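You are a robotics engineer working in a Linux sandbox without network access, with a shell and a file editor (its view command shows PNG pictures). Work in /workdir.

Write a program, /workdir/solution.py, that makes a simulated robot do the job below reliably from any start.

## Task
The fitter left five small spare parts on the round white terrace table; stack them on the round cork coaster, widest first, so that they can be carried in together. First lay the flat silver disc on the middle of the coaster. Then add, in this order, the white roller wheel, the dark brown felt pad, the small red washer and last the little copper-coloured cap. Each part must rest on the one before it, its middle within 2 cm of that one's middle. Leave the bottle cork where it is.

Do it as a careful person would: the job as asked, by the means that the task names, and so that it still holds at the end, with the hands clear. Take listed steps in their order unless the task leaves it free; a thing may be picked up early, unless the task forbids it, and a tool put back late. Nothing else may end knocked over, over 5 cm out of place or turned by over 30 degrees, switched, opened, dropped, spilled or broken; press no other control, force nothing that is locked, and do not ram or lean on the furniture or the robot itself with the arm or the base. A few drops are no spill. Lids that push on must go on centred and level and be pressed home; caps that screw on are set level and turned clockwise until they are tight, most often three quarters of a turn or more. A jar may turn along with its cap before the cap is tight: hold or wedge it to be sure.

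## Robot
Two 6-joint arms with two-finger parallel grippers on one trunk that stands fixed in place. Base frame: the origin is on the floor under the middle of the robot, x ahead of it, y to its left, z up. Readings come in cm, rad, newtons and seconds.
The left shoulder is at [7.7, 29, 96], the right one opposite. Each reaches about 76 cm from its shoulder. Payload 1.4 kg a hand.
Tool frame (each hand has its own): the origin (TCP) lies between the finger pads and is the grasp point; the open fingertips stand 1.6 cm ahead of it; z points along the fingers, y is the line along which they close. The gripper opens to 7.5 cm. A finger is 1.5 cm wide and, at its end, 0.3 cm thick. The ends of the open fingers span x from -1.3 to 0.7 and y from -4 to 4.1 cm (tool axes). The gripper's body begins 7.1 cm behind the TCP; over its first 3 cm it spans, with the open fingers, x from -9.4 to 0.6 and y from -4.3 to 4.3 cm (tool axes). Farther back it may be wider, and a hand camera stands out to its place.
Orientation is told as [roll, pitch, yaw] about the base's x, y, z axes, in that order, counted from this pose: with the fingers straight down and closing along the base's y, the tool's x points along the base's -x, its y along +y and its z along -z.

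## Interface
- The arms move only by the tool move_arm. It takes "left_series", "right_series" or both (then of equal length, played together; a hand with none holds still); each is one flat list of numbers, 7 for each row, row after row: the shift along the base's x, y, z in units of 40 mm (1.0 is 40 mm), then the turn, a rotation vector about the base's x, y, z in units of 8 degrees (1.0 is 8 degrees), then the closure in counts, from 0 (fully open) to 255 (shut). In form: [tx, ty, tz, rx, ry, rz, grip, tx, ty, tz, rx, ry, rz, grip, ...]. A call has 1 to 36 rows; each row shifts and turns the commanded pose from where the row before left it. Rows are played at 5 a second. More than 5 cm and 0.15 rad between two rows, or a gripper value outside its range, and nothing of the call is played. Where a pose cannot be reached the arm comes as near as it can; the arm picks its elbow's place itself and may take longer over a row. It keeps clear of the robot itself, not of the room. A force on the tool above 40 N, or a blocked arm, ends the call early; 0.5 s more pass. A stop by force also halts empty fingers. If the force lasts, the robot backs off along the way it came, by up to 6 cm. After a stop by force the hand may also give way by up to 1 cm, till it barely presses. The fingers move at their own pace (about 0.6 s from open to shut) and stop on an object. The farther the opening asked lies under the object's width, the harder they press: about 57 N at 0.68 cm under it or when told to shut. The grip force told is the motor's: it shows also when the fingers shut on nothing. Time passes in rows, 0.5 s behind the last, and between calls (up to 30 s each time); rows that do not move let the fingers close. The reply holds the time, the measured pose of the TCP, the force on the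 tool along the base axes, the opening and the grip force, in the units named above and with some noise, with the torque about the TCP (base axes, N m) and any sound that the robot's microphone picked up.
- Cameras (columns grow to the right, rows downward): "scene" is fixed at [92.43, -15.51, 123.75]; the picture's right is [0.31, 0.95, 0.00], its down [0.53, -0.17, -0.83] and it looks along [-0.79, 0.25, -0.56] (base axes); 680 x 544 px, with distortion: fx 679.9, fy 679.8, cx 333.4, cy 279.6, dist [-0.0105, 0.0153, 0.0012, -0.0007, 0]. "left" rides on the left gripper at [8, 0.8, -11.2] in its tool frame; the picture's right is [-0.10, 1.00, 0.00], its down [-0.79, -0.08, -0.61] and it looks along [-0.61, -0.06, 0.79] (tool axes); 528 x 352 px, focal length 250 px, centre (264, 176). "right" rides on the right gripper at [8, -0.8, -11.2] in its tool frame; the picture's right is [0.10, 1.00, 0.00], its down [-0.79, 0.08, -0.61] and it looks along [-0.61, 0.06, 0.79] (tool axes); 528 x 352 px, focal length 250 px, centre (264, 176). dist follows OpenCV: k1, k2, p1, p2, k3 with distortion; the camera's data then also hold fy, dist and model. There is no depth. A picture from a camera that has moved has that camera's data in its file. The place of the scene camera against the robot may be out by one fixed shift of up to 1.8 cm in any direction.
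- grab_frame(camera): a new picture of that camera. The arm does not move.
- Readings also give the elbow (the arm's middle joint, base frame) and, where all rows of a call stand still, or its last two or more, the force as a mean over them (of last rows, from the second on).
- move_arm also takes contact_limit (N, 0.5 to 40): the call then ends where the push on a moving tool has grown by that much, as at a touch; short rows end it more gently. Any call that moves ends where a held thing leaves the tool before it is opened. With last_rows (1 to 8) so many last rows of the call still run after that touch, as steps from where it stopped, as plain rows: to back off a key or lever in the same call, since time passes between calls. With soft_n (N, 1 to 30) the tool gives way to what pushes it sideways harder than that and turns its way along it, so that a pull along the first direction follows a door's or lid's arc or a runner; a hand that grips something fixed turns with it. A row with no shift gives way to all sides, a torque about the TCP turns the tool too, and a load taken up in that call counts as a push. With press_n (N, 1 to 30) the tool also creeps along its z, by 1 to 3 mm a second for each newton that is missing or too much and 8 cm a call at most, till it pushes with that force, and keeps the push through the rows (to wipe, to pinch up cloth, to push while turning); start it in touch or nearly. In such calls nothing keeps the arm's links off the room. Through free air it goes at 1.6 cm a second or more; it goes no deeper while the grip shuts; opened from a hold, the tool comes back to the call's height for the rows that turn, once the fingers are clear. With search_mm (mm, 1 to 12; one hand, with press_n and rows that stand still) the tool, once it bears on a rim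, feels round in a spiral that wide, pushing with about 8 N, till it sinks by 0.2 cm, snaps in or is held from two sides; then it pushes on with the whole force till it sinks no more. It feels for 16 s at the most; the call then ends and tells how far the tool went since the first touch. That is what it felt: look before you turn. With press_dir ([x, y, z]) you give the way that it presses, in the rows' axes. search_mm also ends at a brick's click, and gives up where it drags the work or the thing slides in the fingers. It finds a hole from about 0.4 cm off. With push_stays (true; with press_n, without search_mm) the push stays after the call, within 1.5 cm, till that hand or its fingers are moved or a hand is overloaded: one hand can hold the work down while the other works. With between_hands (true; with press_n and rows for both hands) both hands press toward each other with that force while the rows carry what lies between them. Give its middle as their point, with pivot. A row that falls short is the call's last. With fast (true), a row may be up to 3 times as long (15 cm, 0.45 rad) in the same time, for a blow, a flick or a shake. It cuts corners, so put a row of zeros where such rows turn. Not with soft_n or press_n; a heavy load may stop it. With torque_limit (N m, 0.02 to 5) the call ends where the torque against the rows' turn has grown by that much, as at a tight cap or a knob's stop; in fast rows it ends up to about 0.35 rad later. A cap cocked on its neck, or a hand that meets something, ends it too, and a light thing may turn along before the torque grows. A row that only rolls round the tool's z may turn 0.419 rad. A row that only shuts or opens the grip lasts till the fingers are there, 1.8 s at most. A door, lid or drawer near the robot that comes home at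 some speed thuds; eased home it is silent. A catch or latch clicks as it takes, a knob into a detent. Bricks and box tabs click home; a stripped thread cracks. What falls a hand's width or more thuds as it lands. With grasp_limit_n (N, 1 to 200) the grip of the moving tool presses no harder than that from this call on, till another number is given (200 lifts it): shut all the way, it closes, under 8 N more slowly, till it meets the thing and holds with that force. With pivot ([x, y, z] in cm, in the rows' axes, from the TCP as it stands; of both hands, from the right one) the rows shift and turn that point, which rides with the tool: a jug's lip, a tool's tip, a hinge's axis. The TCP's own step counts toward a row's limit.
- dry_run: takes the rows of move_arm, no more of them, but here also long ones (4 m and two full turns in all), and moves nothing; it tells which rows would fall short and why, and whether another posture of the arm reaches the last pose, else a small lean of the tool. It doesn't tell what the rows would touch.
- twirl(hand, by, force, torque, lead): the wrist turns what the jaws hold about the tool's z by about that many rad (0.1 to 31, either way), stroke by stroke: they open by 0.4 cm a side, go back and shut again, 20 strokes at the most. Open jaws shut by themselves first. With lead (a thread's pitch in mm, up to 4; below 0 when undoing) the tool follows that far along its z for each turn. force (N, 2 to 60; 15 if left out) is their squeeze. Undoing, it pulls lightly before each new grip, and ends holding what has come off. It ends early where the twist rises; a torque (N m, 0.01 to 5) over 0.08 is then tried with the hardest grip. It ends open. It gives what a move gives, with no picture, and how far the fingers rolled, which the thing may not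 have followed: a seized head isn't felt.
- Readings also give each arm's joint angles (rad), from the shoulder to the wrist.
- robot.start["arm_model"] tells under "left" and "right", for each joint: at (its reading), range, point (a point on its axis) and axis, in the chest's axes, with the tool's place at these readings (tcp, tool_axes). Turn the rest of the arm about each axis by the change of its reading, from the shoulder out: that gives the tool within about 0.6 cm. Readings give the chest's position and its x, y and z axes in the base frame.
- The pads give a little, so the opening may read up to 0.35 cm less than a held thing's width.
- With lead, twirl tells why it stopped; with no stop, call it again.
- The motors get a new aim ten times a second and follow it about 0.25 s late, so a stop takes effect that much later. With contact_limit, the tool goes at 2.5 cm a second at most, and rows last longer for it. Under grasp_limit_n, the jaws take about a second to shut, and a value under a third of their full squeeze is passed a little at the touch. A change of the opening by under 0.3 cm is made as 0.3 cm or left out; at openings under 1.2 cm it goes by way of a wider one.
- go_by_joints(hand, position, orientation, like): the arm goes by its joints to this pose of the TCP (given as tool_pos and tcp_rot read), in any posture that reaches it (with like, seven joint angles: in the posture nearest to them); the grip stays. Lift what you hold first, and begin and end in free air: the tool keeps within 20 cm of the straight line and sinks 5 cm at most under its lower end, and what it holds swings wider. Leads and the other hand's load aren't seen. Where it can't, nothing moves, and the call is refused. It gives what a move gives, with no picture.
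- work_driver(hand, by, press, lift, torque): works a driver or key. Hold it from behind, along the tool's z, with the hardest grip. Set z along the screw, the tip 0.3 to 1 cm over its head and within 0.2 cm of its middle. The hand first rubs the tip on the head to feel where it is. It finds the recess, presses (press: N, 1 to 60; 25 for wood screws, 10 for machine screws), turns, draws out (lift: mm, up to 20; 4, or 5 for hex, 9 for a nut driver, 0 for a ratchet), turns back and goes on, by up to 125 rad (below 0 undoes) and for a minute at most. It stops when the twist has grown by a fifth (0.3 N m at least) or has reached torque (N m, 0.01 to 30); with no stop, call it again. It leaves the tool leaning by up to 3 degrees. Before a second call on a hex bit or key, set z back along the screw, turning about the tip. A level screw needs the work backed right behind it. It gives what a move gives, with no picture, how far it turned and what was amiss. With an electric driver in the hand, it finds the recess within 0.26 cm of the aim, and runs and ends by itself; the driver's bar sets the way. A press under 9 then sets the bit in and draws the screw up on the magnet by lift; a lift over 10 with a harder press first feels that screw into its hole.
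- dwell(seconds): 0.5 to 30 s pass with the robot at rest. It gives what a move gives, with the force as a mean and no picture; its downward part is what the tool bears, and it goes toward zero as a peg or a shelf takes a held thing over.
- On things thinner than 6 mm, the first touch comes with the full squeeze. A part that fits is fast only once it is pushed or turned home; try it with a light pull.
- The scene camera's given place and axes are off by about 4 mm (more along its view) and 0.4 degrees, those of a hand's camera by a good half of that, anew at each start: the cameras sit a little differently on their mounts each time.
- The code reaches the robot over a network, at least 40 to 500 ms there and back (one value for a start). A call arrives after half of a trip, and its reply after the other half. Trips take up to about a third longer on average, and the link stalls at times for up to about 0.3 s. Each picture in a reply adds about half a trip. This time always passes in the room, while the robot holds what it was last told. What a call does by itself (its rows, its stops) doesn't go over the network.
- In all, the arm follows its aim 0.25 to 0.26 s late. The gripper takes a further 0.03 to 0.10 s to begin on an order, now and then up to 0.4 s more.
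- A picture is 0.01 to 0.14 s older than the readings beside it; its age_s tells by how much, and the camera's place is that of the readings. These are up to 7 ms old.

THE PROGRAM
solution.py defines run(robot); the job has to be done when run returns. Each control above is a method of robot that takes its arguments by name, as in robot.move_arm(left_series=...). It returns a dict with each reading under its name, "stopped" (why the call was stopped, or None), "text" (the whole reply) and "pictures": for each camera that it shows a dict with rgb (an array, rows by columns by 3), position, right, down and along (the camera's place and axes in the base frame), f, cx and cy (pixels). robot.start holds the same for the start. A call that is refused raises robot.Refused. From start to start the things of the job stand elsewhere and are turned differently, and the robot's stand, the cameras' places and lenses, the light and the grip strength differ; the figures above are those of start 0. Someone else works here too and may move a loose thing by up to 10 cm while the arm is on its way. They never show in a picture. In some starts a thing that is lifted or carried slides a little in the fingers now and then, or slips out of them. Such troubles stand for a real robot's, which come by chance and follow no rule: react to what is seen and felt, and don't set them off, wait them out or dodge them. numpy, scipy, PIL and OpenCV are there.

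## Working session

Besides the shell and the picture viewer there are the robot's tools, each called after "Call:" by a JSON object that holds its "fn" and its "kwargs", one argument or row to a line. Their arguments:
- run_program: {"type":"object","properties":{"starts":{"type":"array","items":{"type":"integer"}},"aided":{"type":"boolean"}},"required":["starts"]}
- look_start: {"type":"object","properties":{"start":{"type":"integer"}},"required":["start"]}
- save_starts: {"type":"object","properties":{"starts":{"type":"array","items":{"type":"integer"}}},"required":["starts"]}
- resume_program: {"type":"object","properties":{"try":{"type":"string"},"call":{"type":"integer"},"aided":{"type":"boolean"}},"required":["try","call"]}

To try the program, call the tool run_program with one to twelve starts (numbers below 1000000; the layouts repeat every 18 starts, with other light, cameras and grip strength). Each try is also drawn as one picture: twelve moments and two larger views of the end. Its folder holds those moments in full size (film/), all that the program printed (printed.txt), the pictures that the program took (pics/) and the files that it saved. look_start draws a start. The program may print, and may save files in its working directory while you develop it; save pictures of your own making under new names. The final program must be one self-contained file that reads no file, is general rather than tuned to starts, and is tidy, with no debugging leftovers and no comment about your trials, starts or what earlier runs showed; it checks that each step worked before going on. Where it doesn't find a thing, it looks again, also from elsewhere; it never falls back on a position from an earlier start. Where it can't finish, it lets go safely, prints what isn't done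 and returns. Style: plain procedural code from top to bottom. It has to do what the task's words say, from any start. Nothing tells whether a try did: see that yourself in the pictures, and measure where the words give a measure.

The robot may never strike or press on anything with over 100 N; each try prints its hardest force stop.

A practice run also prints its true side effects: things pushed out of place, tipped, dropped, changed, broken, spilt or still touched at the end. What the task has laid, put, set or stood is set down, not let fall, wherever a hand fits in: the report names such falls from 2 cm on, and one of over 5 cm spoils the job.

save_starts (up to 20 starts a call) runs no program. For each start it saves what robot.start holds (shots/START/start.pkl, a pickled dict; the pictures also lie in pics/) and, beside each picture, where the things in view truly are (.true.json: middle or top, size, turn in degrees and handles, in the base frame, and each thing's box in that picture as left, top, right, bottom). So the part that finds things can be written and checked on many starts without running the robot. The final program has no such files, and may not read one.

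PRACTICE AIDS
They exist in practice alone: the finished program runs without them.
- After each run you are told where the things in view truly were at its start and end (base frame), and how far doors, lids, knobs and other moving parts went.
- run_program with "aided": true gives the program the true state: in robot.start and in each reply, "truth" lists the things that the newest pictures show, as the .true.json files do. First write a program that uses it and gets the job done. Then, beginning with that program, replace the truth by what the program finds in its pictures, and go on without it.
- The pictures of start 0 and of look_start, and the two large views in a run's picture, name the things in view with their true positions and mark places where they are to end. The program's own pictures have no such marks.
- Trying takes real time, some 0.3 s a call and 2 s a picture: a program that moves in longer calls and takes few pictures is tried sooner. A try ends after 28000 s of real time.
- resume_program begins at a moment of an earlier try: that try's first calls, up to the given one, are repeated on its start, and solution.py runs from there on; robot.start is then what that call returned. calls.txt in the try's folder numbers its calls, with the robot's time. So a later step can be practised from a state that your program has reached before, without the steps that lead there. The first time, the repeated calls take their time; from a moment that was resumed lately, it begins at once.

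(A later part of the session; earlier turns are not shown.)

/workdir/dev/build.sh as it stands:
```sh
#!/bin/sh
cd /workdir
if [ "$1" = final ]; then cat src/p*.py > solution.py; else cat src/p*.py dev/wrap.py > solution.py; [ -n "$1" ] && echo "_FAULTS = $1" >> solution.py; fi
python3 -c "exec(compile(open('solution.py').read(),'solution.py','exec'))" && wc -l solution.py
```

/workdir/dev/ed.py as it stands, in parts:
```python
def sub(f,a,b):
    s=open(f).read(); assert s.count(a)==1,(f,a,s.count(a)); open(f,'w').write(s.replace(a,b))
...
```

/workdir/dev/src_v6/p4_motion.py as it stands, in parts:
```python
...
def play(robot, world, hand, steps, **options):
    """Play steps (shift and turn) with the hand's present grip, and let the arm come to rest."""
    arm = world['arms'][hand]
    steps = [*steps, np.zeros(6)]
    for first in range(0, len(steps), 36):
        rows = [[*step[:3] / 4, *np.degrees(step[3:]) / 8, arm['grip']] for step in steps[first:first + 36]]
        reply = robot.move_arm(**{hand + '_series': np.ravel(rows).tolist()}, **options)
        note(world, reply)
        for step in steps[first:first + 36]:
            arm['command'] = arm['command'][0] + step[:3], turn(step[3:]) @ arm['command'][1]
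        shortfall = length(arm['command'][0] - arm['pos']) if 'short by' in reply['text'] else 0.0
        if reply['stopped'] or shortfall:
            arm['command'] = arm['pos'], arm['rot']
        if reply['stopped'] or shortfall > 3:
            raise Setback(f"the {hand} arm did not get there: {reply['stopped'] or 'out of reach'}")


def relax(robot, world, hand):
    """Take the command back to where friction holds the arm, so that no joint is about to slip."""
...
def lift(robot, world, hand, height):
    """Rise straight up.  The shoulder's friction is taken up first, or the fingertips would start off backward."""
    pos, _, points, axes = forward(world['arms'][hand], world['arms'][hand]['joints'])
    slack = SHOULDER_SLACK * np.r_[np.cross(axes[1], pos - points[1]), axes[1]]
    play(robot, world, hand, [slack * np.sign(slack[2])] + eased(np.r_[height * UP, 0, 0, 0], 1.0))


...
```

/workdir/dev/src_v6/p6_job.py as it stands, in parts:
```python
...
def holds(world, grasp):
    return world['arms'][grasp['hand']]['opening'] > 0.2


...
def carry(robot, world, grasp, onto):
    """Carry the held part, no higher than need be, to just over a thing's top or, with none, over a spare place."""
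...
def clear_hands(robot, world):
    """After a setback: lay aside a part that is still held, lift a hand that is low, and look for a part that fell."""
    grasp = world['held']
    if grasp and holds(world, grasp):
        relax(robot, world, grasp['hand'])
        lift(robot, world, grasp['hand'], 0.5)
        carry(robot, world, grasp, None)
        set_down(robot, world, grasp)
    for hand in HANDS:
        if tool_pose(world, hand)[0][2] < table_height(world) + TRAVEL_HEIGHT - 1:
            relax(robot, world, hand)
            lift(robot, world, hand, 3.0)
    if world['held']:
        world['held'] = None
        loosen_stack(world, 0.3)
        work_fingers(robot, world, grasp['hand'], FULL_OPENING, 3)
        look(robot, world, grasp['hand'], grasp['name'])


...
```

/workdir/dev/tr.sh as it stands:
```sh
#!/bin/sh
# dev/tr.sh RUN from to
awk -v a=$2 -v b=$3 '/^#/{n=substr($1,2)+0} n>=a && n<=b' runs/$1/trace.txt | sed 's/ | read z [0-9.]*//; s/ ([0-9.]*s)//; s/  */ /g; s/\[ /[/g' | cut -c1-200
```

Call:
{"fn": "run_program", "kwargs": {
  "starts": [143,144,145,146,147,148,149,150,151,152,153,154]
}}

```text
start 143: the program ran to its end; ended at 190 s after 151 calls; force stops 0; side effects: none; picture: runs/021_start143/film.png
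truly, at the start (base frame, cm): shower screen middle [44.4, 13.4, 73.9], turned -175.0 degrees; cork coaster middle [45.7, -1.5, 73.9], turned -175.0 degrees; door roller middle [45.0, -16.7, 74.3], turned -175.0 degrees; felt pad middle [34.7, 9.5, 73.9], turned -175.0 degrees; tap washer middle [35.5, -10.5, 73.9], turned -175.0 degrees; pipe cap middle [56.9, -3.6, 74.4], turned -175.0 degrees; cork middle [59.6, 11.7, 75.7], turned -175.0 degrees; far terrace table middle [58.7, -0.4, 36.6], turned -175.0 degrees
truly, at the end (base frame, cm): shower screen middle [45.4, -1.5, 74.3], turned 170.0 degrees; cork coaster middle [45.7, -1.5, 73.9], turned -175.0 degrees; door roller middle [45.5, -1.2, 75.1], turned -158.0 degrees; felt pad middle [45.5, -1.3, 75.9], turned 168.0 degrees; tap washer middle [45.4, -1.4, 76.2], turned -172.0 degrees; pipe cap middle [45.7, -1.2, 77.1], turned -166.0 degrees
Setback: the disc has moved
All five parts are stacked on the coaster.
['** stacked disc [-0.19  0.15  0.06] roller [-0.02  0.09  0.02] pad [-0.07 -0.06 -0.02] washer [ 0.01 -0.01  0.02] cap [ 0.22  0.17 -0.  ]']

start 144: the program ran to its end; ended at 224 s after 150 calls; force stops 0; side effects: none; picture: runs/021_start144/film.png
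truly, at the start (base frame, cm): shower screen middle [46.2, 16.9, 73.9], turned 175.0 degrees; cork coaster middle [45.0, 1.9, 73.9], turned 175.0 degrees; door roller middle [41.9, -12.9, 74.3], turned 175.0 degrees; felt pad middle [36.0, 14.7, 73.9], turned 175.0 degrees; tap washer middle [33.4, -5.2, 73.9], turned 175.0 degrees; pipe cap middle [55.8, -1.9, 74.4], turned 175.0 degrees; cork middle [61.0, 12.7, 75.7], turned 175.0 degrees; far terrace table middle [58.0, 0.9, 36.6], turned 175.0 degrees
truly, at the end (base frame, cm): shower screen middle [45.2, 1.9, 74.3], turned 158.0 degrees; cork coaster middle [45.0, 1.9, 73.9], turned 175.0 degrees; door roller middle [45.0, 2.1, 75.1], turned -169.0 degrees; felt pad middle [44.9, 2.2, 75.9], turned 173.0 degrees; tap washer middle [45.0, 2.2, 76.2], turned -168.0 degrees; pipe cap middle [44.9, 2.3, 77.1], turned -174.0 degrees
Setback: the pad has moved
All five parts are stacked on the coaster.
['** stacked disc [0.18 0.02 0.09] roller [-0.2   0.16 -0.05] pad [-0.22  0.06 -0.03] washer [0.13 0.06 0.04] cap [-0.07 -0.01 -0.  ]']

start 145: the program ran to its end; ended at 210 s after 145 calls; force stops 0; side effects: none; picture: runs/021_start145/film.png
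truly, at the start (base frame, cm): shower screen middle [37.3, 0.0, 73.9], turned 179.0 degrees; cork coaster middle [37.0, -15.0, 73.9], turned 179.0 degrees; door roller middle [34.7, -30.0, 74.3], turned 179.0 degrees; felt pad middle [27.3, -2.8, 73.9], turned 179.0 degrees; tap washer middle [25.9, -22.8, 73.9], turned 179.0 degrees; pipe cap middle [48.0, -18.2, 74.4], turned 179.0 degrees; far terrace table middle [50.0, -15.3, 36.6], turned 179.0 degrees; cork middle [52.3, -3.3, 75.7], turned 179.0 degrees
truly, at the end (base frame, cm): shower screen middle [37.1, -15.1, 74.3], turned 160.0 degrees; cork coaster middle [37.0, -15.0, 73.9], turned 179.0 degrees; door roller middle [37.2, -15.0, 75.1], turned -160.0 degrees; felt pad middle [36.9, -15.0, 75.9], turned 153.0 degrees; tap washer middle [36.8, -15.1, 76.2], turned -177.0 degrees; pipe cap middle [36.7, -15.0, 77.1], turned -171.0 degrees
All five parts are stacked on the coaster.
['** stacked disc [ 0.11 -0.07  0.06] roller [0.03 0.1  0.02] pad [-0.25 -0.06 -0.01] washer [-0.12 -0.05  0.01] cap [-0.13  0.01  0.  ]']

start 146: the program ran to its end; ended at 206 s after 154 calls; force stops 0; side effects: none; picture: runs/021_start146/film.png
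truly, at the start (base frame, cm): shower screen middle [45.2, 9.1, 73.9], turned 174.0 degrees; cork coaster middle [43.8, -5.8, 73.9], turned 174.0 degrees; door roller middle [40.4, -20.6, 74.3], turned 174.0 degrees; felt pad middle [35.0, 7.1, 73.9], turned 174.0 degrees; tap washer middle [32.1, -12.7, 73.9], turned 174.0 degrees; pipe cap middle [54.5, -9.9, 74.4], turned 174.0 degrees
truly, at the end (base frame, cm): shower screen middle [43.7, -5.8, 74.3], turned 159.0 degrees; cork coaster middle [43.8, -5.8, 73.9], turned 174.0 degrees; door roller middle [43.7, -5.6, 75.1], turned -170.0 degrees; felt pad middle [43.7, -5.6, 75.9], turned 155.0 degrees; tap washer middle [43.5, -5.7, 76.2], turned 174.0 degrees; pipe cap middle [43.4, -5.5, 77.1], turned -175.0 degrees
All five parts are stacked on the coaster.
['** stacked disc [-0.04  0.08  0.04] roller [-0.07  0.07  0.02] pad [-0.05 -0.   -0.03] washer [-0.22 -0.09  0.04] cap [-0.01  0.19  0.  ]']

start 147: the program ran to its end; ended at 200 s after 148 calls; force stops 0; side effects: none; picture: runs/021_start147/film.png
truly, at the start (base frame, cm): shower screen middle [42.9, 19.1, 73.9], turned -178.0 degrees; cork coaster middle [43.6, 4.1, 73.9], turned -178.0 degrees; door roller middle [42.2, -10.9, 74.3], turned -178.0 degrees; felt pad middle [33.1, 15.7, 73.9], turned -178.0 degrees; tap washer middle [32.9, -4.3, 73.9], turned -178.0 degrees; pipe cap middle [54.7, 1.6, 74.4], turned -178.0 degrees; cork middle [58.0, 16.8, 75.7], turned -178.0 degrees; far terrace table middle [56.5, 4.7, 36.6], turned -178.0 degrees
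truly, at the end (base frame, cm): shower screen middle [43.4, 4.1, 74.3], turned 164.0 degrees; cork coaster middle [43.6, 4.1, 73.9], turned -178.0 degrees; door roller middle [43.6, 4.3, 75.1], turned -162.0 degrees; felt pad middle [43.5, 4.3, 75.9], turned 176.0 degrees; tap washer middle [43.5, 4.4, 76.2], turned -160.0 degrees; pipe cap middle [43.9, 4.2, 77.1], turned 179.0 degrees
All five parts are stacked on the coaster.
['** stacked disc [-0.08 -0.11  0.08] roller [ 0.18  0.27 -0.02] pad [-0.18  0.08 -0.03] washer [ 0.05  0.01 -0.01] cap [ 0.39 -0.23 -0.  ]']

start 148: the program ran to its end; ended at 225 s after 154 calls; force stops 0; side effects: none; picture: runs/021_start148/film.png
truly, at the start (base frame, cm): shower screen middle [40.1, 15.9, 73.9], turned -177.0 degrees; cork coaster middle [40.8, 1.0, 73.9], turned -177.0 degrees; door roller middle [39.5, -14.1, 74.3], turned -177.0 degrees; felt pad middle [30.2, 12.5, 73.9], turned -177.0 degrees; tap washer middle [30.2, -7.5, 73.9], turned -177.0 degrees; pipe cap middle [51.9, -1.5, 74.4], turned -177.0 degrees; cork middle [55.2, 13.6, 75.7], turned -177.0 degrees; far terrace table middle [53.8, 1.6, 36.6], turned -177.0 degrees
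truly, at the end (base frame, cm): shower screen middle [40.6, 0.9, 74.3], turned 165.0 degrees; cork coaster middle [40.8, 1.0, 73.9], turned -177.0 degrees; door roller middle [40.8, 1.1, 75.1], turned -161.0 degrees; felt pad middle [40.8, 1.1, 75.9], turned 179.0 degrees; tap washer middle [40.6, 1.3, 76.2], turned -159.0 degrees; pipe cap middle [40.8, 1.4, 77.1], turned -167.0 degrees
All five parts are stacked on the coaster.
['** stacked disc [-0.08  0.03  0.04] roller [0.14 0.17 0.  ] pad [-0.06 -0.08 -0.02] washer [-0.15  0.23  0.03] cap [ 0.14  0.01 -0.  ]']

start 149: the program ran to its end; ended at 225 s after 146 calls; force stops 0; side effects: none; picture: runs/021_start149/film.png
truly, at the start (base frame, cm): shower screen middle [47.3, 14.6, 73.9], turned -179.0 degrees; cork coaster middle [47.7, -0.4, 73.9], turned -179.0 degrees; door roller middle [46.0, -15.4, 74.3], turned -179.0 degrees; felt pad middle [37.4, 11.4, 73.9], turned -179.0 degrees; tap washer middle [36.9, -8.6, 73.9], turned -179.0 degrees; pipe cap middle [58.8, -3.1, 74.4], turned -179.0 degrees; cork middle [62.4, 12.0, 75.7], turned -179.0 degrees; far terrace table middle [60.7, -0.1, 36.6], turned -179.0 degrees
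truly, at the end (base frame, cm): shower screen middle [47.7, -0.5, 74.3], turned 166.0 degrees; cork coaster middle [47.7, -0.4, 73.9], turned -179.0 degrees; door roller middle [48.0, -0.1, 75.1], turned -167.0 degrees; felt pad middle [47.8, -0.4, 75.9], turned 164.0 degrees; tap washer middle [47.9, -0.4, 76.2], turned -166.0 degrees; pipe cap middle [47.9, -0.5, 77.1], turned -170.0 degrees
All five parts are stacked on the coaster.
['** stacked disc [ 0.14 -0.01  0.09] roller [0.09 0.1  0.02] pad [-0.13 -0.21 -0.03] washer [0.09 0.05 0.01] cap [-0.02 -0.06 -0.  ]']

start 150: the program ran to its end; ended at 195 s after 149 calls; force stops 0; side effects: none; picture: runs/021_start150/film.png
truly, at the start (base frame, cm): shower screen middle [42.1, 23.6, 73.9], turned 180.0 degrees; cork coaster middle [42.1, 8.6, 73.9], turned 180.0 degrees; door roller middle [40.1, -6.4, 74.3], turned 180.0 degrees; felt pad middle [32.1, 20.6, 73.9], turned 180.0 degrees; tap washer middle [31.1, 0.6, 73.9], turned 180.0 degrees; pipe cap middle [53.1, 5.5, 74.4], turned 180.0 degrees; cork middle [57.1, 20.5, 75.7], turned 180.0 degrees; far terrace table middle [55.1, 8.5, 36.6], turned 180.0 degrees
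truly, at the end (base frame, cm): shower screen middle [42.0, 8.5, 74.3], turned 159.0 degrees; cork coaster middle [42.1, 8.5, 73.9], turned 180.0 degrees; door roller middle [42.5, 8.2, 75.1], turned -164.0 degrees; felt pad middle [42.4, 8.2, 75.9], turned 169.0 degrees; tap washer middle [42.6, 8.2, 76.2], turned -161.0 degrees; pipe cap middle [42.7, 8.2, 77.1], turned 176.0 degrees; cork middle [57.1, 20.5, 75.7], turned 180.0 degrees
All five parts are stacked on the coaster.
['** stacked disc [-0.   -0.11  0.04] roller [ 0.41 -0.19  0.  ] pad [-0.06 -0.04 -0.02] washer [ 0.15 -0.01 -0.01] cap [ 0.15 -0.03  0.  ]']

start 151: the program ran to its end; ended at 189 s after 155 calls; force stops 0; side effects: none; picture: runs/021_start151/film.png
truly, at the start (base frame, cm): shower screen middle [44.9, 10.4, 73.9], turned -177.0 degrees; cork coaster middle [45.7, -4.6, 73.9], turned -177.0 degrees; door roller middle [44.4, -19.7, 74.3], turned -177.0 degrees; felt pad middle [35.0, 6.8, 73.9], turned -177.0 degrees; tap washer middle [35.1, -13.2, 73.9], turned -177.0 degrees; pipe cap middle [56.8, -7.0, 74.4], turned -177.0 degrees; cork middle [60.0, 8.1, 75.7], turned -177.0 degrees; far terrace table middle [58.6, -3.9, 36.6], turned -177.0 degrees
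truly, at the end (base frame, cm): shower screen middle [45.7, -4.7, 74.3], turned 168.0 degrees; cork coaster middle [45.7, -4.6, 73.9], turned -177.0 degrees; door roller middle [45.9, -4.6, 75.1], turned -159.0 degrees; felt pad middle [45.9, -4.7, 75.9], turned 164.0 degrees; tap washer middle [46.0, -4.4, 76.2], turned -173.0 degrees; pipe cap middle [46.2, -4.3, 77.1], turned -169.0 degrees
All five parts are stacked on the coaster.
['** stacked disc [0.18 0.01 0.06] roller [0.18 0.06 0.02] pad [-0.16 -0.11 -0.02] washer [0.16 0.25 0.02] cap [ 0.19  0.12 -0.  ]']

start 152: the program ran to its end; ended at 226 s after 184 calls; force stops 0; side effects: none; picture: runs/021_start152/film.png
truly, at the start (base frame, cm): shower screen middle [44.0, 11.0, 73.9], turned -175.0 degrees; cork coaster middle [45.2, -4.0, 73.9], turned -175.0 degrees; door roller middle [44.4, -19.1, 74.3], turned -175.0 degrees; felt pad middle [34.2, 7.2, 73.9], turned -175.0 degrees; tap washer middle [34.9, -12.8, 73.9], turned -175.0 degrees; pipe cap middle [56.4, -6.1, 74.4], turned -175.0 degrees; far terrace table middle [58.1, -2.9, 36.6], turned -175.0 degrees; cork middle [59.2, 9.2, 75.7], turned -175.0 degrees
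truly, at the end (base frame, cm): shower screen middle [45.4, -4.2, 74.3], turned 167.0 degrees; cork coaster middle [45.3, -4.0, 73.9], turned -176.0 degrees; door roller middle [45.6, -3.8, 75.1], turned -158.0 degrees; felt pad middle [45.6, -3.9, 75.9], turned 165.0 degrees; tap washer middle [45.5, -3.9, 76.2], turned -165.0 degrees; pipe cap middle [45.3, -4.0, 77.1], turned -167.0 degrees
   STOP #25 stopped in row 12 (left hand): the held thing left the tool; the commanded pose is now the measured one
Setback: the left arm did not get there: stopped in row 12 (left hand): the held thing left the tool; the commanded pose is now the measured one
Setback: the disc has slipped out
All five parts are stacked on the coaster.
['** stacked disc [ 0.16 -0.05  0.04] roller [0.13 0.25 0.02] pad [ 0.02 -0.09 -0.03] washer [-0.1   0.07  0.02] cap [-0.17 -0.11 -0.  ]']

start 153: the program ran to its end; ended at 266 s after 154 calls; force stops 0; side effects: none; picture: runs/021_start153/film.png
truly, at the start (base frame, cm): shower screen middle [42.5, 9.3, 73.9], turned -178.0 degrees; cork coaster middle [43.0, -5.7, 73.9], turned -178.0 degrees; door roller middle [41.4, -20.7, 74.3], turned -178.0 degrees; felt pad middle [32.6, 6.0, 73.9], turned -178.0 degrees; tap washer middle [32.2, -14.0, 73.9], turned -178.0 degrees; pipe cap middle [54.0, -8.4, 74.4], turned -178.0 degrees; cork middle [57.6, 6.8, 75.7], turned -178.0 degrees
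truly, at the end (base frame, cm): shower screen middle [42.9, -5.7, 74.3], turned 166.0 degrees; cork coaster middle [43.0, -5.7, 73.9], turned -178.0 degrees; door roller middle [42.8, -5.7, 75.1], turned -160.0 degrees; felt pad middle [43.0, -5.8, 75.9], turned 161.0 degrees; tap washer middle [42.8, -5.9, 76.2], turned -176.0 degrees; pipe cap middle [42.7, -5.9, 77.1], turned -169.0 degrees
Setback: the pad has moved
All five parts are stacked on the coaster.
['** stacked disc [0.03 0.06 0.02] roller [-0.1  -0.02  0.03] pad [ 0.07 -0.17 -0.02] washer [-0.2  -0.09  0.03] cap [-0.07  0.   -0.  ]']

start 154: the program ran to its end; ended at 247 s after 158 calls; force stops 0; side effects: none; picture: runs/021_start154/film.png
truly, at the start (base frame, cm): shower screen middle [48.6, 16.5, 73.9], turned 175.0 degrees; cork coaster middle [47.4, 1.6, 73.9], turned 175.0 degrees; door roller middle [44.1, -13.2, 74.3], turned 175.0 degrees; felt pad middle [38.4, 14.4, 73.9], turned 175.0 degrees; tap washer middle [35.7, -5.5, 73.9], turned 175.0 degrees; pipe cap middle [58.1, -2.3, 74.4], turned 175.0 degrees; far terrace table middle [60.3, 0.5, 36.6], turned 175.0 degrees; cork middle [63.3, 12.3, 75.7], turned 175.0 degrees
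truly, at the end (base frame, cm): shower screen middle [47.4, 1.5, 74.3], turned 156.0 degrees; cork coaster middle [47.4, 1.6, 73.9], turned 175.0 degrees; door roller middle [47.6, 1.7, 75.1], turned -166.0 degrees; felt pad middle [47.4, 1.6, 75.9], turned 167.0 degrees; tap washer middle [47.7, 1.5, 76.2], turned -169.0 degrees; pipe cap middle [47.7, 1.4, 77.1], turned 167.0 degrees
Setback: the cap has moved
All five parts are stacked on the coaster.
['** stacked disc [-0.09  0.05  0.1 ] roller [ 0.1   0.18 -0.03] pad [-0.29  0.01 -0.03] washer [ 0.5  -0.27 -0.  ] cap [ 0.27 -0.3   0.01]']
```

```bash
cd /workdir && dev/tr.sh 021_start152 21 34 | cut -c1-170
```

```text
#21 look left z 73.47 coaster 0.93 pad 0.96 disc 0.87 roller 0.70 | h 0.01 roll 0.1 miss [-0.04 -0.14 -0.01]
#22 36s l cmd [0. 0. 0.] got [-0.01 0.01 0.01] tip [42.84 11.34] h 0.02 roll 0.1 tilt 14.9 w 4.65 F [-1. -0. 1.] g 14 miss [-0.03 -0.14 -0.02]
#23 37s l cmd [0.29 -0.14 2.25] got [-0.12 0.01 1.37] tip [42.72 11.35] h 1.38 roll 0.0 tilt 14.9 w 4.65 F [1. -0. -3.] g 15
#24 look left z 73.48 coaster 0.97 pad 0.96 roller 0.73 | h 1.32 roll 0.1 miss [8.14 -12.9 -0.92] held 0.95 [-0.06 0. 0. ] near 0.95
 STOP #25 stopped in row 12 (left hand): the held thing left the tool; the commanded pose is now the measured one
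#25 42s l cmd [1.11 -15.35 0.39] got [1.66 -15.52 1.76] tip [44.73 -3.94] h 3.05 roll -0.1 tilt 16.3 w 1.77 F [2. -2. -0.] g 0 miss [-0.59 -0.22 -2.63]
Setback: the left arm did not get there: stopped in row 12 (left hand): the held thing left the tool; the commanded pose is now the measured one
#26 43s l cmd [0. 0. 0.] got [0.01 0.02 -0.09] tip [44.74 -3.92] h 2.96 roll -0.1 tilt 16.3 w 0.00 F [4. -2. 0.] g 11 miss [-0.59 -0.24 -2.54]
#27 44s l cmd [0.21 -0.18 1.31] got [-0.24 0.17 0.14] tip [44.48 -3.73] h 3.12 roll -0.0 tilt 15.6 w 0.00 F [-1. 1. -1.] g 10 miss [-0.26 -0.21 -2.7 ]
#28 46s l cmd [-6.63 5.62 -1.4 ] got [-6.38 5.37 -0.62] tip [38.04 1.65] h 2.49 roll -0.0 tilt 15.4 w 0.00 F [0. -1. -1.] g 10 miss [-0.37 0.03 -2.46]
#29 48s l cmd [-0.25 0.25 -1.33] got [0.11 0.05 -0.56] tip [38.18 1.68] h 1.91 roll 0.0 tilt 16.2 w 0.00 F [-2. 2. 2.] g 10 miss [-0.45 -0.09 -1.89]
#30 49s l cmd [-0.36 0.2 -1.06] got [-0.47 0.24 -1.05] tip [37.67 1.96] h 0.90 roll 0.1 tilt 14.7 w 0.00 F [-2. 2. 2.] g 10 miss [0.11 0.04 -0.88]
Setback: the disc has slipped out
#31 50s l cmd [0.05 -0.04 0.29] got [0.1 -0.05 0.09] tip [37.78 1.91] h 0.99 roll 0.1 tilt 14.9 w 0.00 F [1. -1. 0.] g 10 miss [-0. 0.01 -0.96]
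#32 52s l cmd [0.23 -0.2 3.67] got [-0.18 0.17 2.68] tip [37.58 2.09] h 3.66 roll 0.1 tilt 14.5 w 0.00 F [0. 0. -3.] g 10 miss [0.26 -0.01 -3.63]
#33 54s l cmd [0. 0. 0.] got [0.01 0.01 0.07] tip [37.6 2.1] h 3.73 roll 0.2 tilt 14.7 w 7.46 F [1. 0. -2.] g 0
#34 look left z 73.40 coaster 0.98 pad 0.61 washer 0.91 cap 0.86 cork 0.92 disc 0.94 | h 3.70 roll 0.3 miss [8.37 1.58 -3.28]
== disc: right tilt 9 swing 0 at [44.81 -2.14 73.79] level 0.39 tip_shift None
```

View /workdir/runs/021_start152/film.png

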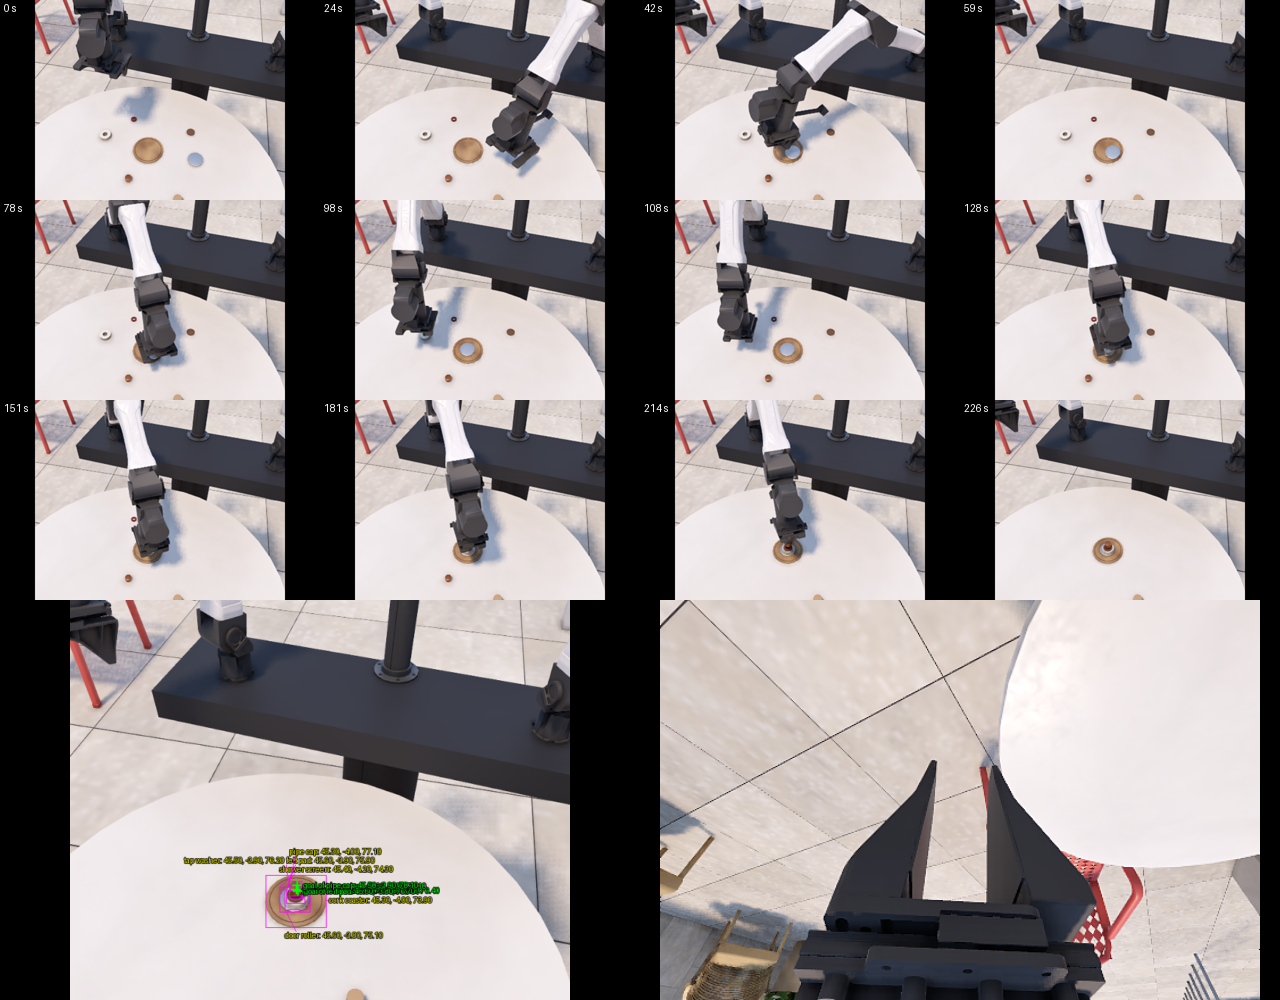

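```bash
cd /workdir && cat > /tmp/ed1.py <<'E'
import sys; sys.path.insert(0,'dev')
from ed import *
sub('src/p6_job.py','''    if grasp and holds(world, grasp):
        relax(robot, world, grasp['hand'])
        lift(robot, world, grasp['hand'], 0.5)
        carry(''','''    if grasp:
        relax(robot, world, grasp['hand'])
        lift(robot, world, grasp['hand'], 0.5)
    if grasp and holds(world, grasp):
        carry(''')
sub('src/p4_motion.py','''f"the {hand} arm did not get there: {reply['stopped'] or 'out of reach'}"''','''reply['stopped'] or f'the {hand} arm does not reach its pose\'''')
E
python3 /tmp/ed1.py; for f in $(grep -l "held thing left" runs/*/trace.txt); do if ! grep -B1 "STOP.*held thing left" $f | grep -q FAULT; then echo $f; grep -E "^==|STOP.*held thing left" $f | grep -B1 STOP | cut -c1-90; grep -B4 -A1 "STOP.*held thing left" $f | sed 's/ | read z [0-9.]*//; s/  */ /g' | cut -c1-150; fi; done; grep -h "SLID" runs/0{10,11,13,19,21}*/trace.txt | cut -c1-70 | head -20
```

```text
runs/012_start20/trace.txt
== roller: right tilt 3 swing 0 at [ 40.95 -20.51  73.39] level 0.01 tip_shift [ 0.1  -0.1
   STOP #54 stopped in row 5 (right hand): the held thing left the tool; the commanded pos
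#50 72s r cmd [0.24 0.17 0.4 ] got [0.19 0.12 0.15] tip [ 40.31 -20.6 ] h 0.39 roll -0.0 tilt 2.6 w 5.20 F [ 0. -0. -2.] g 0 miss [ 0.08 0.04 -0.07]
#51 73s r cmd [-0.39 -0.19 -0.41] got [-0.02 -0.03 -0.01] tip [ 40.29 -20.63] h 0.38 roll 0.0 tilt 2.5 w 5.20 F [-0. -1. -1.] g 0 miss [ 0.12 0.06 -0.
#52 look right z 73.64 coaster 0.84 washer 0.89 roller 0.80 disc 0.83 | h 0.35 roll 0.0 miss [ 0.11 0.09 -0.02] (0.1s)
#53 77s r cmd [0. 0. 0.] got [-0.01 -0.03 -0.02] tip [ 40.28 -20.68] h 0.33 roll 0.0 tilt 2.5 w 3.30 F [-1. 0. -0.] g 9 miss [ 0.13 0.12 -0. ]
 STOP #54 stopped in row 5 (right hand): the held thing left the tool; the commanded pose is now the measured one
#54 80s r cmd [0.31 0.08 2.13] got [-0.01 0.02 1.68] tip [ 40.28 -20.66] h 2.01 roll 0.0 tilt 2.8 w 0.00 F [-3. -2. 1.] g 17
runs/014_start30/trace.txt
== washer: left tilt 15 swing 0 at [35.99 -7.86 73.7 ] level 0.01 tip_shift [ 0.02 -0.01  
   STOP #126 stopped in row 5 (left hand): the held thing left the tool; the commanded pos
#122 161s l cmd [ 0.07 0.08 -0.28] got [ 0.18 0.05 -0.04] tip [35.91 -7.63] h 0.15 roll 0.1 tilt 15.0 w 3.58 F [0. 1. 2.] g 0 miss [-0.1 -0.07 -0.14]
#123 162s l cmd [ 0.23 -0.31 0.71] got [-0.01 -0.03 -0.04] tip [35.9 -7.66] h 0.11 roll -0.1 tilt 15.0 w 3.58 F [-2. 2. 0.] g 0 miss [-0.12 -0.04 -0.1
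#124 look left z 73.76 coaster 0.97 washer 0.92 disc 0.91 | h 0.07 roll 0.0 miss [-0.14 0.08 -0.06] (0.1s)
#125 166s l cmd [0. 0. 0.] got [0.03 0.02 0.01] tip [35.85 -7.73] h 0.08 roll 0.1 tilt 15.0 w 1.76 F [0. 1. 0.] g 14 miss [-0.14 0.04 -0.07]
 STOP #126 stopped in row 5 (left hand): the held thing left the tool; the commanded pose is now the measured one
#126 168s l cmd [ 0.2 -0.25 2.36] got [-0.07 -0.04 1.6 ] tip [35.78 -7.78] h 1.67 roll 0.2 tilt 14.9 w 0.00 F [ 1. 0. -0.] g 44
runs/021_start152/trace.txt
== disc: left tilt 15 swing 0 at [43.41 10.98 73.16] level -0.00 tip_shift [-0.17  0.06 -0
   STOP #25 stopped in row 12 (left hand): the held thing left the tool; the commanded pos
#21 look left z 73.47 coaster 0.93 pad 0.96 disc 0.87 roller 0.70 | h 0.01 roll 0.1 miss [-0.04 -0.14 -0.01] (0.1s)
#22 36s l cmd [0. 0. 0.] got [-0.01 0.01 0.01] tip [42.84 11.34] h 0.02 roll 0.1 tilt 14.9 w 4.65 F [-1. -0. 1.] g 14 miss [-0.03 -0.14 -0.02]
#23 37s l cmd [ 0.29 -0.14 2.25] got [-0.12 0.01 1.37] tip [42.72 11.35] h 1.38 roll 0.0 tilt 14.9 w 4.65 F [ 1. -0. -3.] g 15
#24 look left z 73.48 coaster 0.97 pad 0.96 roller 0.73 | h 1.32 roll 0.1 miss [ 8.14 -12.9 -0.92] held 0.95 [-0.06 0. 0. ] near 0.95 (0.1s)
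 STOP #25 stopped in row 12 (left hand): the held thing left the tool; the commanded pose is now the measured one
#25 42s l cmd [ 1.11 -15.35 0.39] got [ 1.66 -15.52 1.76] tip [44.73 -3.94] h 3.05 roll -0.1 tilt 16.3 w 1.77 F [ 2. -2. -0.] g 0 miss [-0.59 -0.22 -2
#21 SLID? disc 0.71 [-0.25 -0.3   0.  ] near 0.70
#206 SLID? washer 0.69 [-0.65 -0.43  0.  ] near 0.29
#208 SLID? washer 0.23 [-0.92  0.51  0.  ] near 0.11
#211 SLID? washer 0.24 [-0.97  0.57  0.  ] near 0.13
#215 SLID? washer 0.72 [-0.69 -0.39  0.  ] near 0.38
#218 SLID? washer 0.78 [-0.33 -0.33  0.  ] near 0.63
#221 SLID? washer 0.79 [-0.45 -0.65  0.  ] near 0.39
#243 SLID? pad 0.69 [-0.35  0.23  0.  ] near 0.62
#245 SLID? pad 0.92 [ 0.52 -0.55  0.  ] near 0.52
#252 SLID? pad 0.71 [-0.7   0.62  0.  ] near 0.64
#348 SLID? disc 0.64 [ 0.2  -0.71  0.  ] near 0.49
#350 SLID? disc 0.58 [ 0.8  -0.85  0.  ] near 0.23
#353 SLID? disc 0.60 [-0.43  0.4   0.  ] near 0.59
#359 SLID? disc 0.68 [ 0.89 -0.94  0.  ] near 0.56
#362 SLID? disc 0.66 [ 0.98 -0.83  0.  ] near 0.55
#142 SLID? cap 0.83 [ 0.08 -0.3   0.  ] near 0.81
#88 SLID? pad 0.92 [-0.27  0.22  0.  ] near 0.92
#113 SLID? washer 0.56 [0.08 0.   0.  ] near 0.56
#141 SLID? cap 0.90 [0.14 0.27 0.  ] near 0.90
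#23 SLID? disc 0.79 [-0.35  0.06  0.  ] near 0.46
```

```bash
cd /workdir && dev/build.sh
```

```text
1265 solution.py
```

Call:
{"fn": "run_program", "kwargs": {
  "starts": [155,156,157,158,159,160,161,162,163,164,165,166]
}}

```text
start 155: the program ran to its end; ended at 220 s after 163 calls; force stops 0; side effects: none; picture: runs/022_start155/film.png
truly, at the start (base frame, cm): shower screen middle [50.6, 13.6, 73.9], turned 177.0 degrees; cork coaster middle [49.7, -1.4, 73.9], turned 177.0 degrees; door roller middle [46.9, -16.3, 74.3], turned 177.0 degrees; felt pad middle [40.4, 11.2, 73.9], turned 177.0 degrees; tap washer middle [38.3, -8.8, 73.9], turned 177.0 degrees; pipe cap middle [60.5, -5.0, 74.4], turned 177.0 degrees; cork middle [65.4, 9.7, 75.7], turned 177.0 degrees; far terrace table middle [62.7, -2.2, 36.6], turned 177.0 degrees
truly, at the end (base frame, cm): shower screen middle [49.8, -1.4, 74.3], turned 161.0 degrees; cork coaster middle [49.8, -1.4, 73.9], turned 177.0 degrees; door roller middle [49.8, -1.2, 75.1], turned -168.0 degrees; felt pad middle [49.8, -1.3, 75.9], turned 163.0 degrees; tap washer middle [49.8, -1.5, 76.2], turned -166.0 degrees; pipe cap middle [49.8, -1.4, 77.1], turned -174.0 degrees
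Setback: the pad is not where it was
All five parts are stacked on the coaster.
['** stacked disc [0.1  0.08 0.08] roller [-0.15  0.14 -0.04] pad [ 0.07 -0.16 -0.02] washer [-0.03 -0.15  0.03] cap [-0.01  0.01 -0.  ]']

start 156: the program ran to its end; ended at 221 s after 152 calls; force stops 0; side effects: none; picture: runs/022_start156/film.png
truly, at the start (base frame, cm): shower screen middle [46.0, 15.6, 73.9], turned -176.0 degrees; cork coaster middle [47.1, 0.7, 73.9], turned -176.0 degrees; door roller middle [46.3, -14.4, 74.3], turned -176.0 degrees; felt pad middle [36.2, 11.9, 73.9], turned -176.0 degrees; tap washer middle [36.8, -8.1, 73.9], turned -176.0 degrees; pipe cap middle [58.3, -1.5, 74.4], turned -176.0 degrees; cork middle [61.2, 13.8, 75.7], turned -176.0 degrees; far terrace table middle [60.1, 1.7, 36.6], turned -176.0 degrees
truly, at the end (base frame, cm): shower screen middle [47.1, 0.5, 74.3], turned 173.0 degrees; cork coaster middle [47.1, 0.7, 73.9], turned -176.0 degrees; door roller middle [47.1, 0.7, 75.1], turned -165.0 degrees; felt pad middle [46.8, 0.8, 75.9], turned 180.0 degrees; tap washer middle [46.6, 0.9, 76.2], turned -160.0 degrees; pipe cap middle [46.7, 1.0, 77.1], turned -167.0 degrees
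Setback: the disc has moved
All five parts are stacked on the coaster.
['** stacked disc [ 0.06 -0.1   0.09] roller [-0.02  0.14 -0.03] pad [-0.37  0.1  -0.03] washer [-0.11  0.1   0.05] cap [ 0.05 -0.02 -0.  ]']

start 157: the program ran to its end; ended at 182 s after 151 calls; force stops 0; side effects: none; picture: runs/022_start157/film.png
truly, at the start (base frame, cm): shower screen middle [38.8, 25.0, 73.9], turned -179.0 degrees; cork coaster middle [39.1, 10.0, 73.9], turned -179.0 degrees; door roller middle [37.4, -5.1, 74.3], turned -179.0 degrees; felt pad middle [28.8, 21.7, 73.9], turned -179.0 degrees; tap washer middle [28.3, 1.7, 73.9], turned -179.0 degrees; pipe cap middle [50.2, 7.2, 74.4], turned -179.0 degrees; cork middle [53.8, 22.3, 75.7], turned -179.0 degrees; far terrace table middle [52.1, 10.2, 36.6], turned -179.0 degrees
truly, at the end (base frame, cm): shower screen middle [39.1, 9.9, 74.3], turned 158.0 degrees; cork coaster middle [39.1, 9.9, 73.9], turned -179.0 degrees; door roller middle [39.2, 9.8, 75.1], turned -157.0 degrees; felt pad middle [39.4, 9.6, 75.9], turned 169.0 degrees; tap washer middle [39.5, 9.9, 76.2], turned -157.0 degrees; pipe cap middle [39.7, 9.8, 77.1], turned 177.0 degrees; cork middle [53.8, 22.3, 75.7], turned -179.0 degrees
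Setback: the roller has moved
All five parts are stacked on the coaster.
['** stacked disc [ 0.07 -0.15  0.02] roller [ 0.09 -0.04  0.02] pad [ 0.22 -0.12 -0.01] washer [ 0.16  0.15 -0.  ] cap [0.04 0.03 0.  ]']

start 158: the program ran to its end; ended at 280 s after 160 calls; force stops 0; side effects: none; picture: runs/022_start158/film.png
truly, at the start (base frame, cm): shower screen middle [43.3, 14.8, 73.9], turned 179.0 degrees; cork coaster middle [43.2, -0.2, 73.9], turned 179.0 degrees; door roller middle [41.0, -15.2, 74.3], turned 179.0 degrees; felt pad middle [33.3, 11.9, 73.9], turned 179.0 degrees; tap washer middle [32.1, -8.1, 73.9], turned 179.0 degrees; pipe cap middle [54.1, -3.3, 74.4], turned 179.0 degrees; cork middle [58.3, 11.6, 75.7], turned 179.0 degrees; far terrace table middle [56.2, -0.3, 36.6], turned 179.0 degrees
truly, at the end (base frame, cm): shower screen middle [43.2, -0.2, 74.3], turned 162.0 degrees; cork coaster middle [43.2, -0.2, 73.9], turned 179.0 degrees; door roller middle [43.4, 0.2, 75.1], turned -162.0 degrees; felt pad middle [43.4, 0.2, 75.9], turned 168.0 degrees; tap washer middle [43.4, -0.1, 76.2], turned -150.0 degrees; pipe cap middle [43.6, -0.1, 77.1], turned -171.0 degrees
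#23 SLID? disc 0.87 [-0.29  0.13  0.  ] near 0.63
Setback: the roller has moved
All five parts are stacked on the coaster.
['** stacked disc [0.15 0.05 0.08] roller [ 0.1   0.24 -0.03] pad [-0.03  0.03 -0.03] washer [ 0.05 -0.29  0.04] cap [ 0.15  0.03 -0.  ]']

start 159: the program ran to its end; ended at 189 s after 149 calls; force stops 0; side effects: none; picture: runs/022_start159/film.png
truly, at the start (base frame, cm): shower screen middle [49.9, 8.7, 73.9], turned -177.0 degrees; cork coaster middle [50.6, -6.3, 73.9], turned -177.0 degrees; door roller middle [49.3, -21.4, 74.3], turned -177.0 degrees; felt pad middle [40.1, 5.2, 73.9], turned -177.0 degrees; tap washer middle [40.0, -14.8, 73.9], turned -177.0 degrees; pipe cap middle [61.7, -8.8, 74.4], turned -177.0 degrees
truly, at the end (base frame, cm): shower screen middle [50.6, -6.4, 74.3], turned 169.0 degrees; cork coaster middle [50.6, -6.3, 73.9], turned -177.0 degrees; door roller middle [50.9, -6.2, 75.1], turned -161.0 degrees; felt pad middle [51.0, -6.2, 75.9], turned 164.0 degrees; tap washer middle [51.0, -6.2, 76.2], turned -174.0 degrees; pipe cap middle [51.1, -6.2, 77.1], turned -170.0 degrees
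All five parts are stacked on the coaster.
['** stacked disc [0.16 0.01 0.06] roller [0.14 0.09 0.03] pad [ 0.12  0.01 -0.02] washer [-0.02  0.01  0.02] cap [ 0.08 -0.01 -0.  ]']

start 160: the program ran to its end; ended at 173 s after 139 calls; force stops 0; side effects: none; picture: runs/022_start160/film.png
truly, at the start (base frame, cm): shower screen middle [36.6, 29.0, 73.9], turned -174.0 degrees; cork coaster middle [38.2, 14.1, 73.9], turned -174.0 degrees; door roller middle [37.9, -1.0, 74.3], turned -174.0 degrees; felt pad middle [27.0, 24.9, 73.9], turned -174.0 degrees; tap washer middle [28.2, 4.9, 73.9], turned -174.0 degrees; pipe cap middle [49.5, 12.4, 74.4], turned -174.0 degrees; cork middle [51.8, 27.7, 75.7], turned -174.0 degrees; far terrace table middle [51.2, 15.6, 36.6], turned -174.0 degrees
truly, at the end (base frame, cm): shower screen middle [38.2, 14.2, 74.3], turned 161.0 degrees; cork coaster middle [38.2, 14.1, 73.9], turned -174.0 degrees; door roller middle [38.3, 14.2, 75.1], turned -155.0 degrees; felt pad middle [38.2, 14.2, 75.9], turned 173.0 degrees; tap washer middle [38.2, 14.2, 76.2], turned -151.0 degrees; pipe cap middle [38.4, 14.2, 77.1], turned -178.0 degrees; cork middle [51.8, 27.7, 75.7], turned -174.0 degrees
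All five parts are stacked on the coaster.
['** stacked disc [0.02 0.02 0.04] roller [ 0.01  0.08 -0.  ] pad [-0.11 -0.06 -0.02] washer [ 0.14  0.02 -0.  ] cap [ 0.1  -0.01 -0.  ]']

start 161: the program ran to its end; ended at 206 s after 154 calls; force stops 0; side effects: none; picture: runs/022_start161/film.png
truly, at the start (base frame, cm): shower screen middle [44.4, 13.4, 73.9], turned -175.0 degrees; cork coaster middle [45.7, -1.5, 73.9], turned -175.0 degrees; door roller middle [45.0, -16.7, 74.3], turned -175.0 degrees; felt pad middle [34.7, 9.5, 73.9], turned -175.0 degrees; tap washer middle [35.5, -10.5, 73.9], turned -175.0 degrees; pipe cap middle [56.9, -3.6, 74.4], turned -175.0 degrees; cork middle [59.6, 11.7, 75.7], turned -175.0 degrees; far terrace table middle [58.7, -0.4, 36.6], turned -175.0 degrees
truly, at the end (base frame, cm): shower screen middle [45.6, -1.7, 74.3], turned 170.0 degrees; cork coaster middle [45.7, -1.5, 73.9], turned -175.0 degrees; door roller middle [45.5, -1.5, 75.1], turned -159.0 degrees; felt pad middle [45.2, -1.9, 75.9], turned 167.0 degrees; tap washer middle [45.1, -2.0, 76.2], turned -175.0 degrees; pipe cap middle [45.0, -2.0, 77.1], turned -167.0 degrees
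Setback: the washer has moved
All five parts are stacked on the coaster.
['** stacked disc [ 0.   -0.08  0.07] roller [-0.17  0.04  0.02] pad [-0.36 -0.38 -0.02] washer [-0.04 -0.01 -0.  ] cap [-0.15 -0.02 -0.  ]']

start 162: the program ran to its end; ended at 216 s after 155 calls; force stops 0; side effects: none; picture: runs/022_start162/film.png
truly, at the start (base frame, cm): shower screen middle [46.2, 16.9, 73.9], turned 175.0 degrees; cork coaster middle [45.0, 1.9, 73.9], turned 175.0 degrees; door roller middle [41.9, -12.9, 74.3], turned 175.0 degrees; felt pad middle [36.0, 14.7, 73.9], turned 175.0 degrees; tap washer middle [33.4, -5.2, 73.9], turned 175.0 degrees; pipe cap middle [55.8, -1.9, 74.4], turned 175.0 degrees; cork middle [61.0, 12.7, 75.7], turned 175.0 degrees; far terrace table middle [58.0, 0.9, 36.6], turned 175.0 degrees
truly, at the end (base frame, cm): shower screen middle [45.1, 1.8, 74.3], turned 157.0 degrees; cork coaster middle [45.1, 2.0, 73.9], turned 175.0 degrees; door roller middle [45.2, 1.9, 75.1], turned -167.0 degrees; felt pad middle [45.2, 1.8, 75.9], turned 167.0 degrees; tap washer middle [45.4, 1.9, 76.2], turned 173.0 degrees
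Setback: the washer has moved
All five parts are stacked on the coaster.
['** stacked disc [ 0.12 -0.06  0.06] roller [ 0.06  0.04 -0.01] pad [-0.07 -0.12 -0.03] washer [0.19 0.07 0.04] cap [ 0.04  0.07 -0.  ]']

start 163: the program ran to its end; ended at 223 s after 143 calls; force stops 0; side effects: none; picture: runs/022_start163/film.png
truly, at the start (base frame, cm): shower screen middle [37.3, 0.0, 73.9], turned 179.0 degrees; cork coaster middle [37.0, -15.0, 73.9], turned 179.0 degrees; door roller middle [34.8, -30.0, 74.3], turned 179.0 degrees; felt pad middle [27.3, -2.8, 73.9], turned 179.0 degrees; tap washer middle [25.9, -22.8, 73.9], turned 179.0 degrees; pipe cap middle [48.0, -18.2, 74.4], turned 179.0 degrees; cork middle [52.3, -3.3, 75.7], turned 179.0 degrees; far terrace table middle [50.0, -15.3, 36.6], turned 179.0 degrees
truly, at the end (base frame, cm): shower screen middle [37.0, -15.2, 74.3], turned 161.0 degrees; cork coaster middle [37.0, -15.0, 73.9], turned 179.0 degrees; door roller middle [37.4, -15.0, 75.1], turned -156.0 degrees; felt pad middle [37.3, -15.0, 75.9], turned 153.0 degrees; tap washer middle [37.3, -15.0, 76.2], turned -176.0 degrees; pipe cap middle [37.5, -14.8, 77.1], turned -171.0 degrees
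All five parts are stacked on the coaster.
['** stacked disc [ 0.05 -0.21  0.05] roller [0.23 0.18 0.03] pad [-0.04 -0.01 -0.  ] washer [ 0.03  0.09 -0.  ] cap [0.12 0.12 0.  ]']

start 164: the program ran to its end; ended at 212 s after 173 calls; force stops 0; side effects: none; picture: runs/022_start164/film.png
truly, at the start (base frame, cm): shower screen middle [45.2, 9.1, 73.9], turned 174.0 degrees; cork coaster middle [43.8, -5.8, 73.9], turned 174.0 degrees; door roller middle [40.4, -20.6, 74.3], turned 174.0 degrees; felt pad middle [35.0, 7.1, 73.9], turned 174.0 degrees; tap washer middle [32.1, -12.7, 73.9], turned 174.0 degrees; pipe cap middle [54.5, -9.9, 74.4], turned 174.0 degrees; far terrace table middle [56.7, -7.1, 36.6], turned 174.0 degrees; cork middle [59.9, 4.7, 75.7], turned 174.0 degrees
truly, at the end (base frame, cm): shower screen middle [43.5, -6.0, 74.3], turned 161.0 degrees; cork coaster middle [43.8, -5.8, 73.9], turned 174.0 degrees; door roller middle [43.5, -5.8, 75.1], turned -169.0 degrees; felt pad middle [43.5, -5.9, 75.9], turned 156.0 degrees; tap washer middle [43.3, -6.1, 76.2], turned 175.0 degrees; pipe cap middle [43.5, -6.1, 77.1], turned -175.0 degrees
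   STOP #23 stopped in row 11 (left hand): the held thing left the tool; the commanded pose is now the measured one
Setback: stopped in row 11 (left hand): the held thing left the tool; the commanded pose is now the measured one
All five parts are stacked on the coaster.
['** stacked disc [-0.19 -0.13  0.04] roller [-0.09  0.12  0.01] pad [-0.08 -0.06 -0.02] washer [-0.1  -0.24  0.03] cap [0.14 0.04 0.  ]']

start 165: the program ran to its end; ended at 192 s after 146 calls; force stops 0; side effects: none; picture: runs/022_start165/film.png
truly, at the start (base frame, cm): shower screen middle [42.9, 19.1, 73.9], turned -178.0 degrees; cork coaster middle [43.6, 4.1, 73.9], turned -178.0 degrees; door roller middle [42.2, -10.9, 74.3], turned -178.0 degrees; felt pad middle [33.1, 15.7, 73.9], turned -178.0 degrees; tap washer middle [32.9, -4.3, 73.9], turned -178.0 degrees; pipe cap middle [54.7, 1.6, 74.4], turned -178.0 degrees; cork middle [58.0, 16.8, 75.7], turned -178.0 degrees; far terrace table middle [56.5, 4.7, 36.6], turned -178.0 degrees
truly, at the end (base frame, cm): shower screen middle [43.6, 4.1, 74.3], turned 164.0 degrees; cork coaster middle [43.6, 4.1, 73.9], turned -178.0 degrees; door roller middle [43.9, 4.4, 75.1], turned -161.0 degrees; felt pad middle [43.9, 4.4, 75.9], turned 176.0 degrees; tap washer middle [43.9, 4.4, 76.2], turned -159.0 degrees; pipe cap middle [44.1, 4.2, 77.1], turned 178.0 degrees
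All five parts are stacked on the coaster.
['** stacked disc [ 0.18 -0.05  0.06] roller [ 0.22  0.31 -0.02] pad [-0.08  0.04 -0.02] washer [ 0.05 -0.06 -0.  ] cap [ 0.17 -0.22 -0.  ]']

start 166: the program ran to its end; ended at 201 s after 153 calls; force stops 0; side effects: none; picture: runs/022_start166/film.png
truly, at the start (base frame, cm): shower screen middle [40.1, 15.9, 73.9], turned -177.0 degrees; cork coaster middle [40.8, 1.0, 73.9], turned -177.0 degrees; door roller middle [39.5, -14.1, 74.3], turned -177.0 degrees; felt pad middle [30.2, 12.5, 73.9], turned -177.0 degrees; tap washer middle [30.2, -7.5, 73.9], turned -177.0 degrees; pipe cap middle [51.9, -1.5, 74.4], turned -177.0 degrees; cork middle [55.2, 13.6, 75.7], turned -177.0 degrees; far terrace table middle [53.8, 1.6, 36.6], turned -177.0 degrees
truly, at the end (base frame, cm): shower screen middle [40.7, 0.9, 74.3], turned 165.0 degrees; cork coaster middle [40.8, 1.0, 73.9], turned -177.0 degrees; door roller middle [40.7, 1.1, 75.1], turned -161.0 degrees; felt pad middle [40.7, 1.1, 75.9], turned 178.0 degrees; tap washer middle [40.7, 1.1, 76.2], turned -160.0 degrees; pipe cap middle [40.7, 1.1, 77.1], turned -168.0 degrees
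All five parts are stacked on the coaster.
['** stacked disc [-0.07 -0.    0.08] roller [-0.02  0.23 -0.04] pad [-0.02 -0.12 -0.03] washer [0.09 0.04 0.04] cap [-0.09  0.03 -0.  ]']
```

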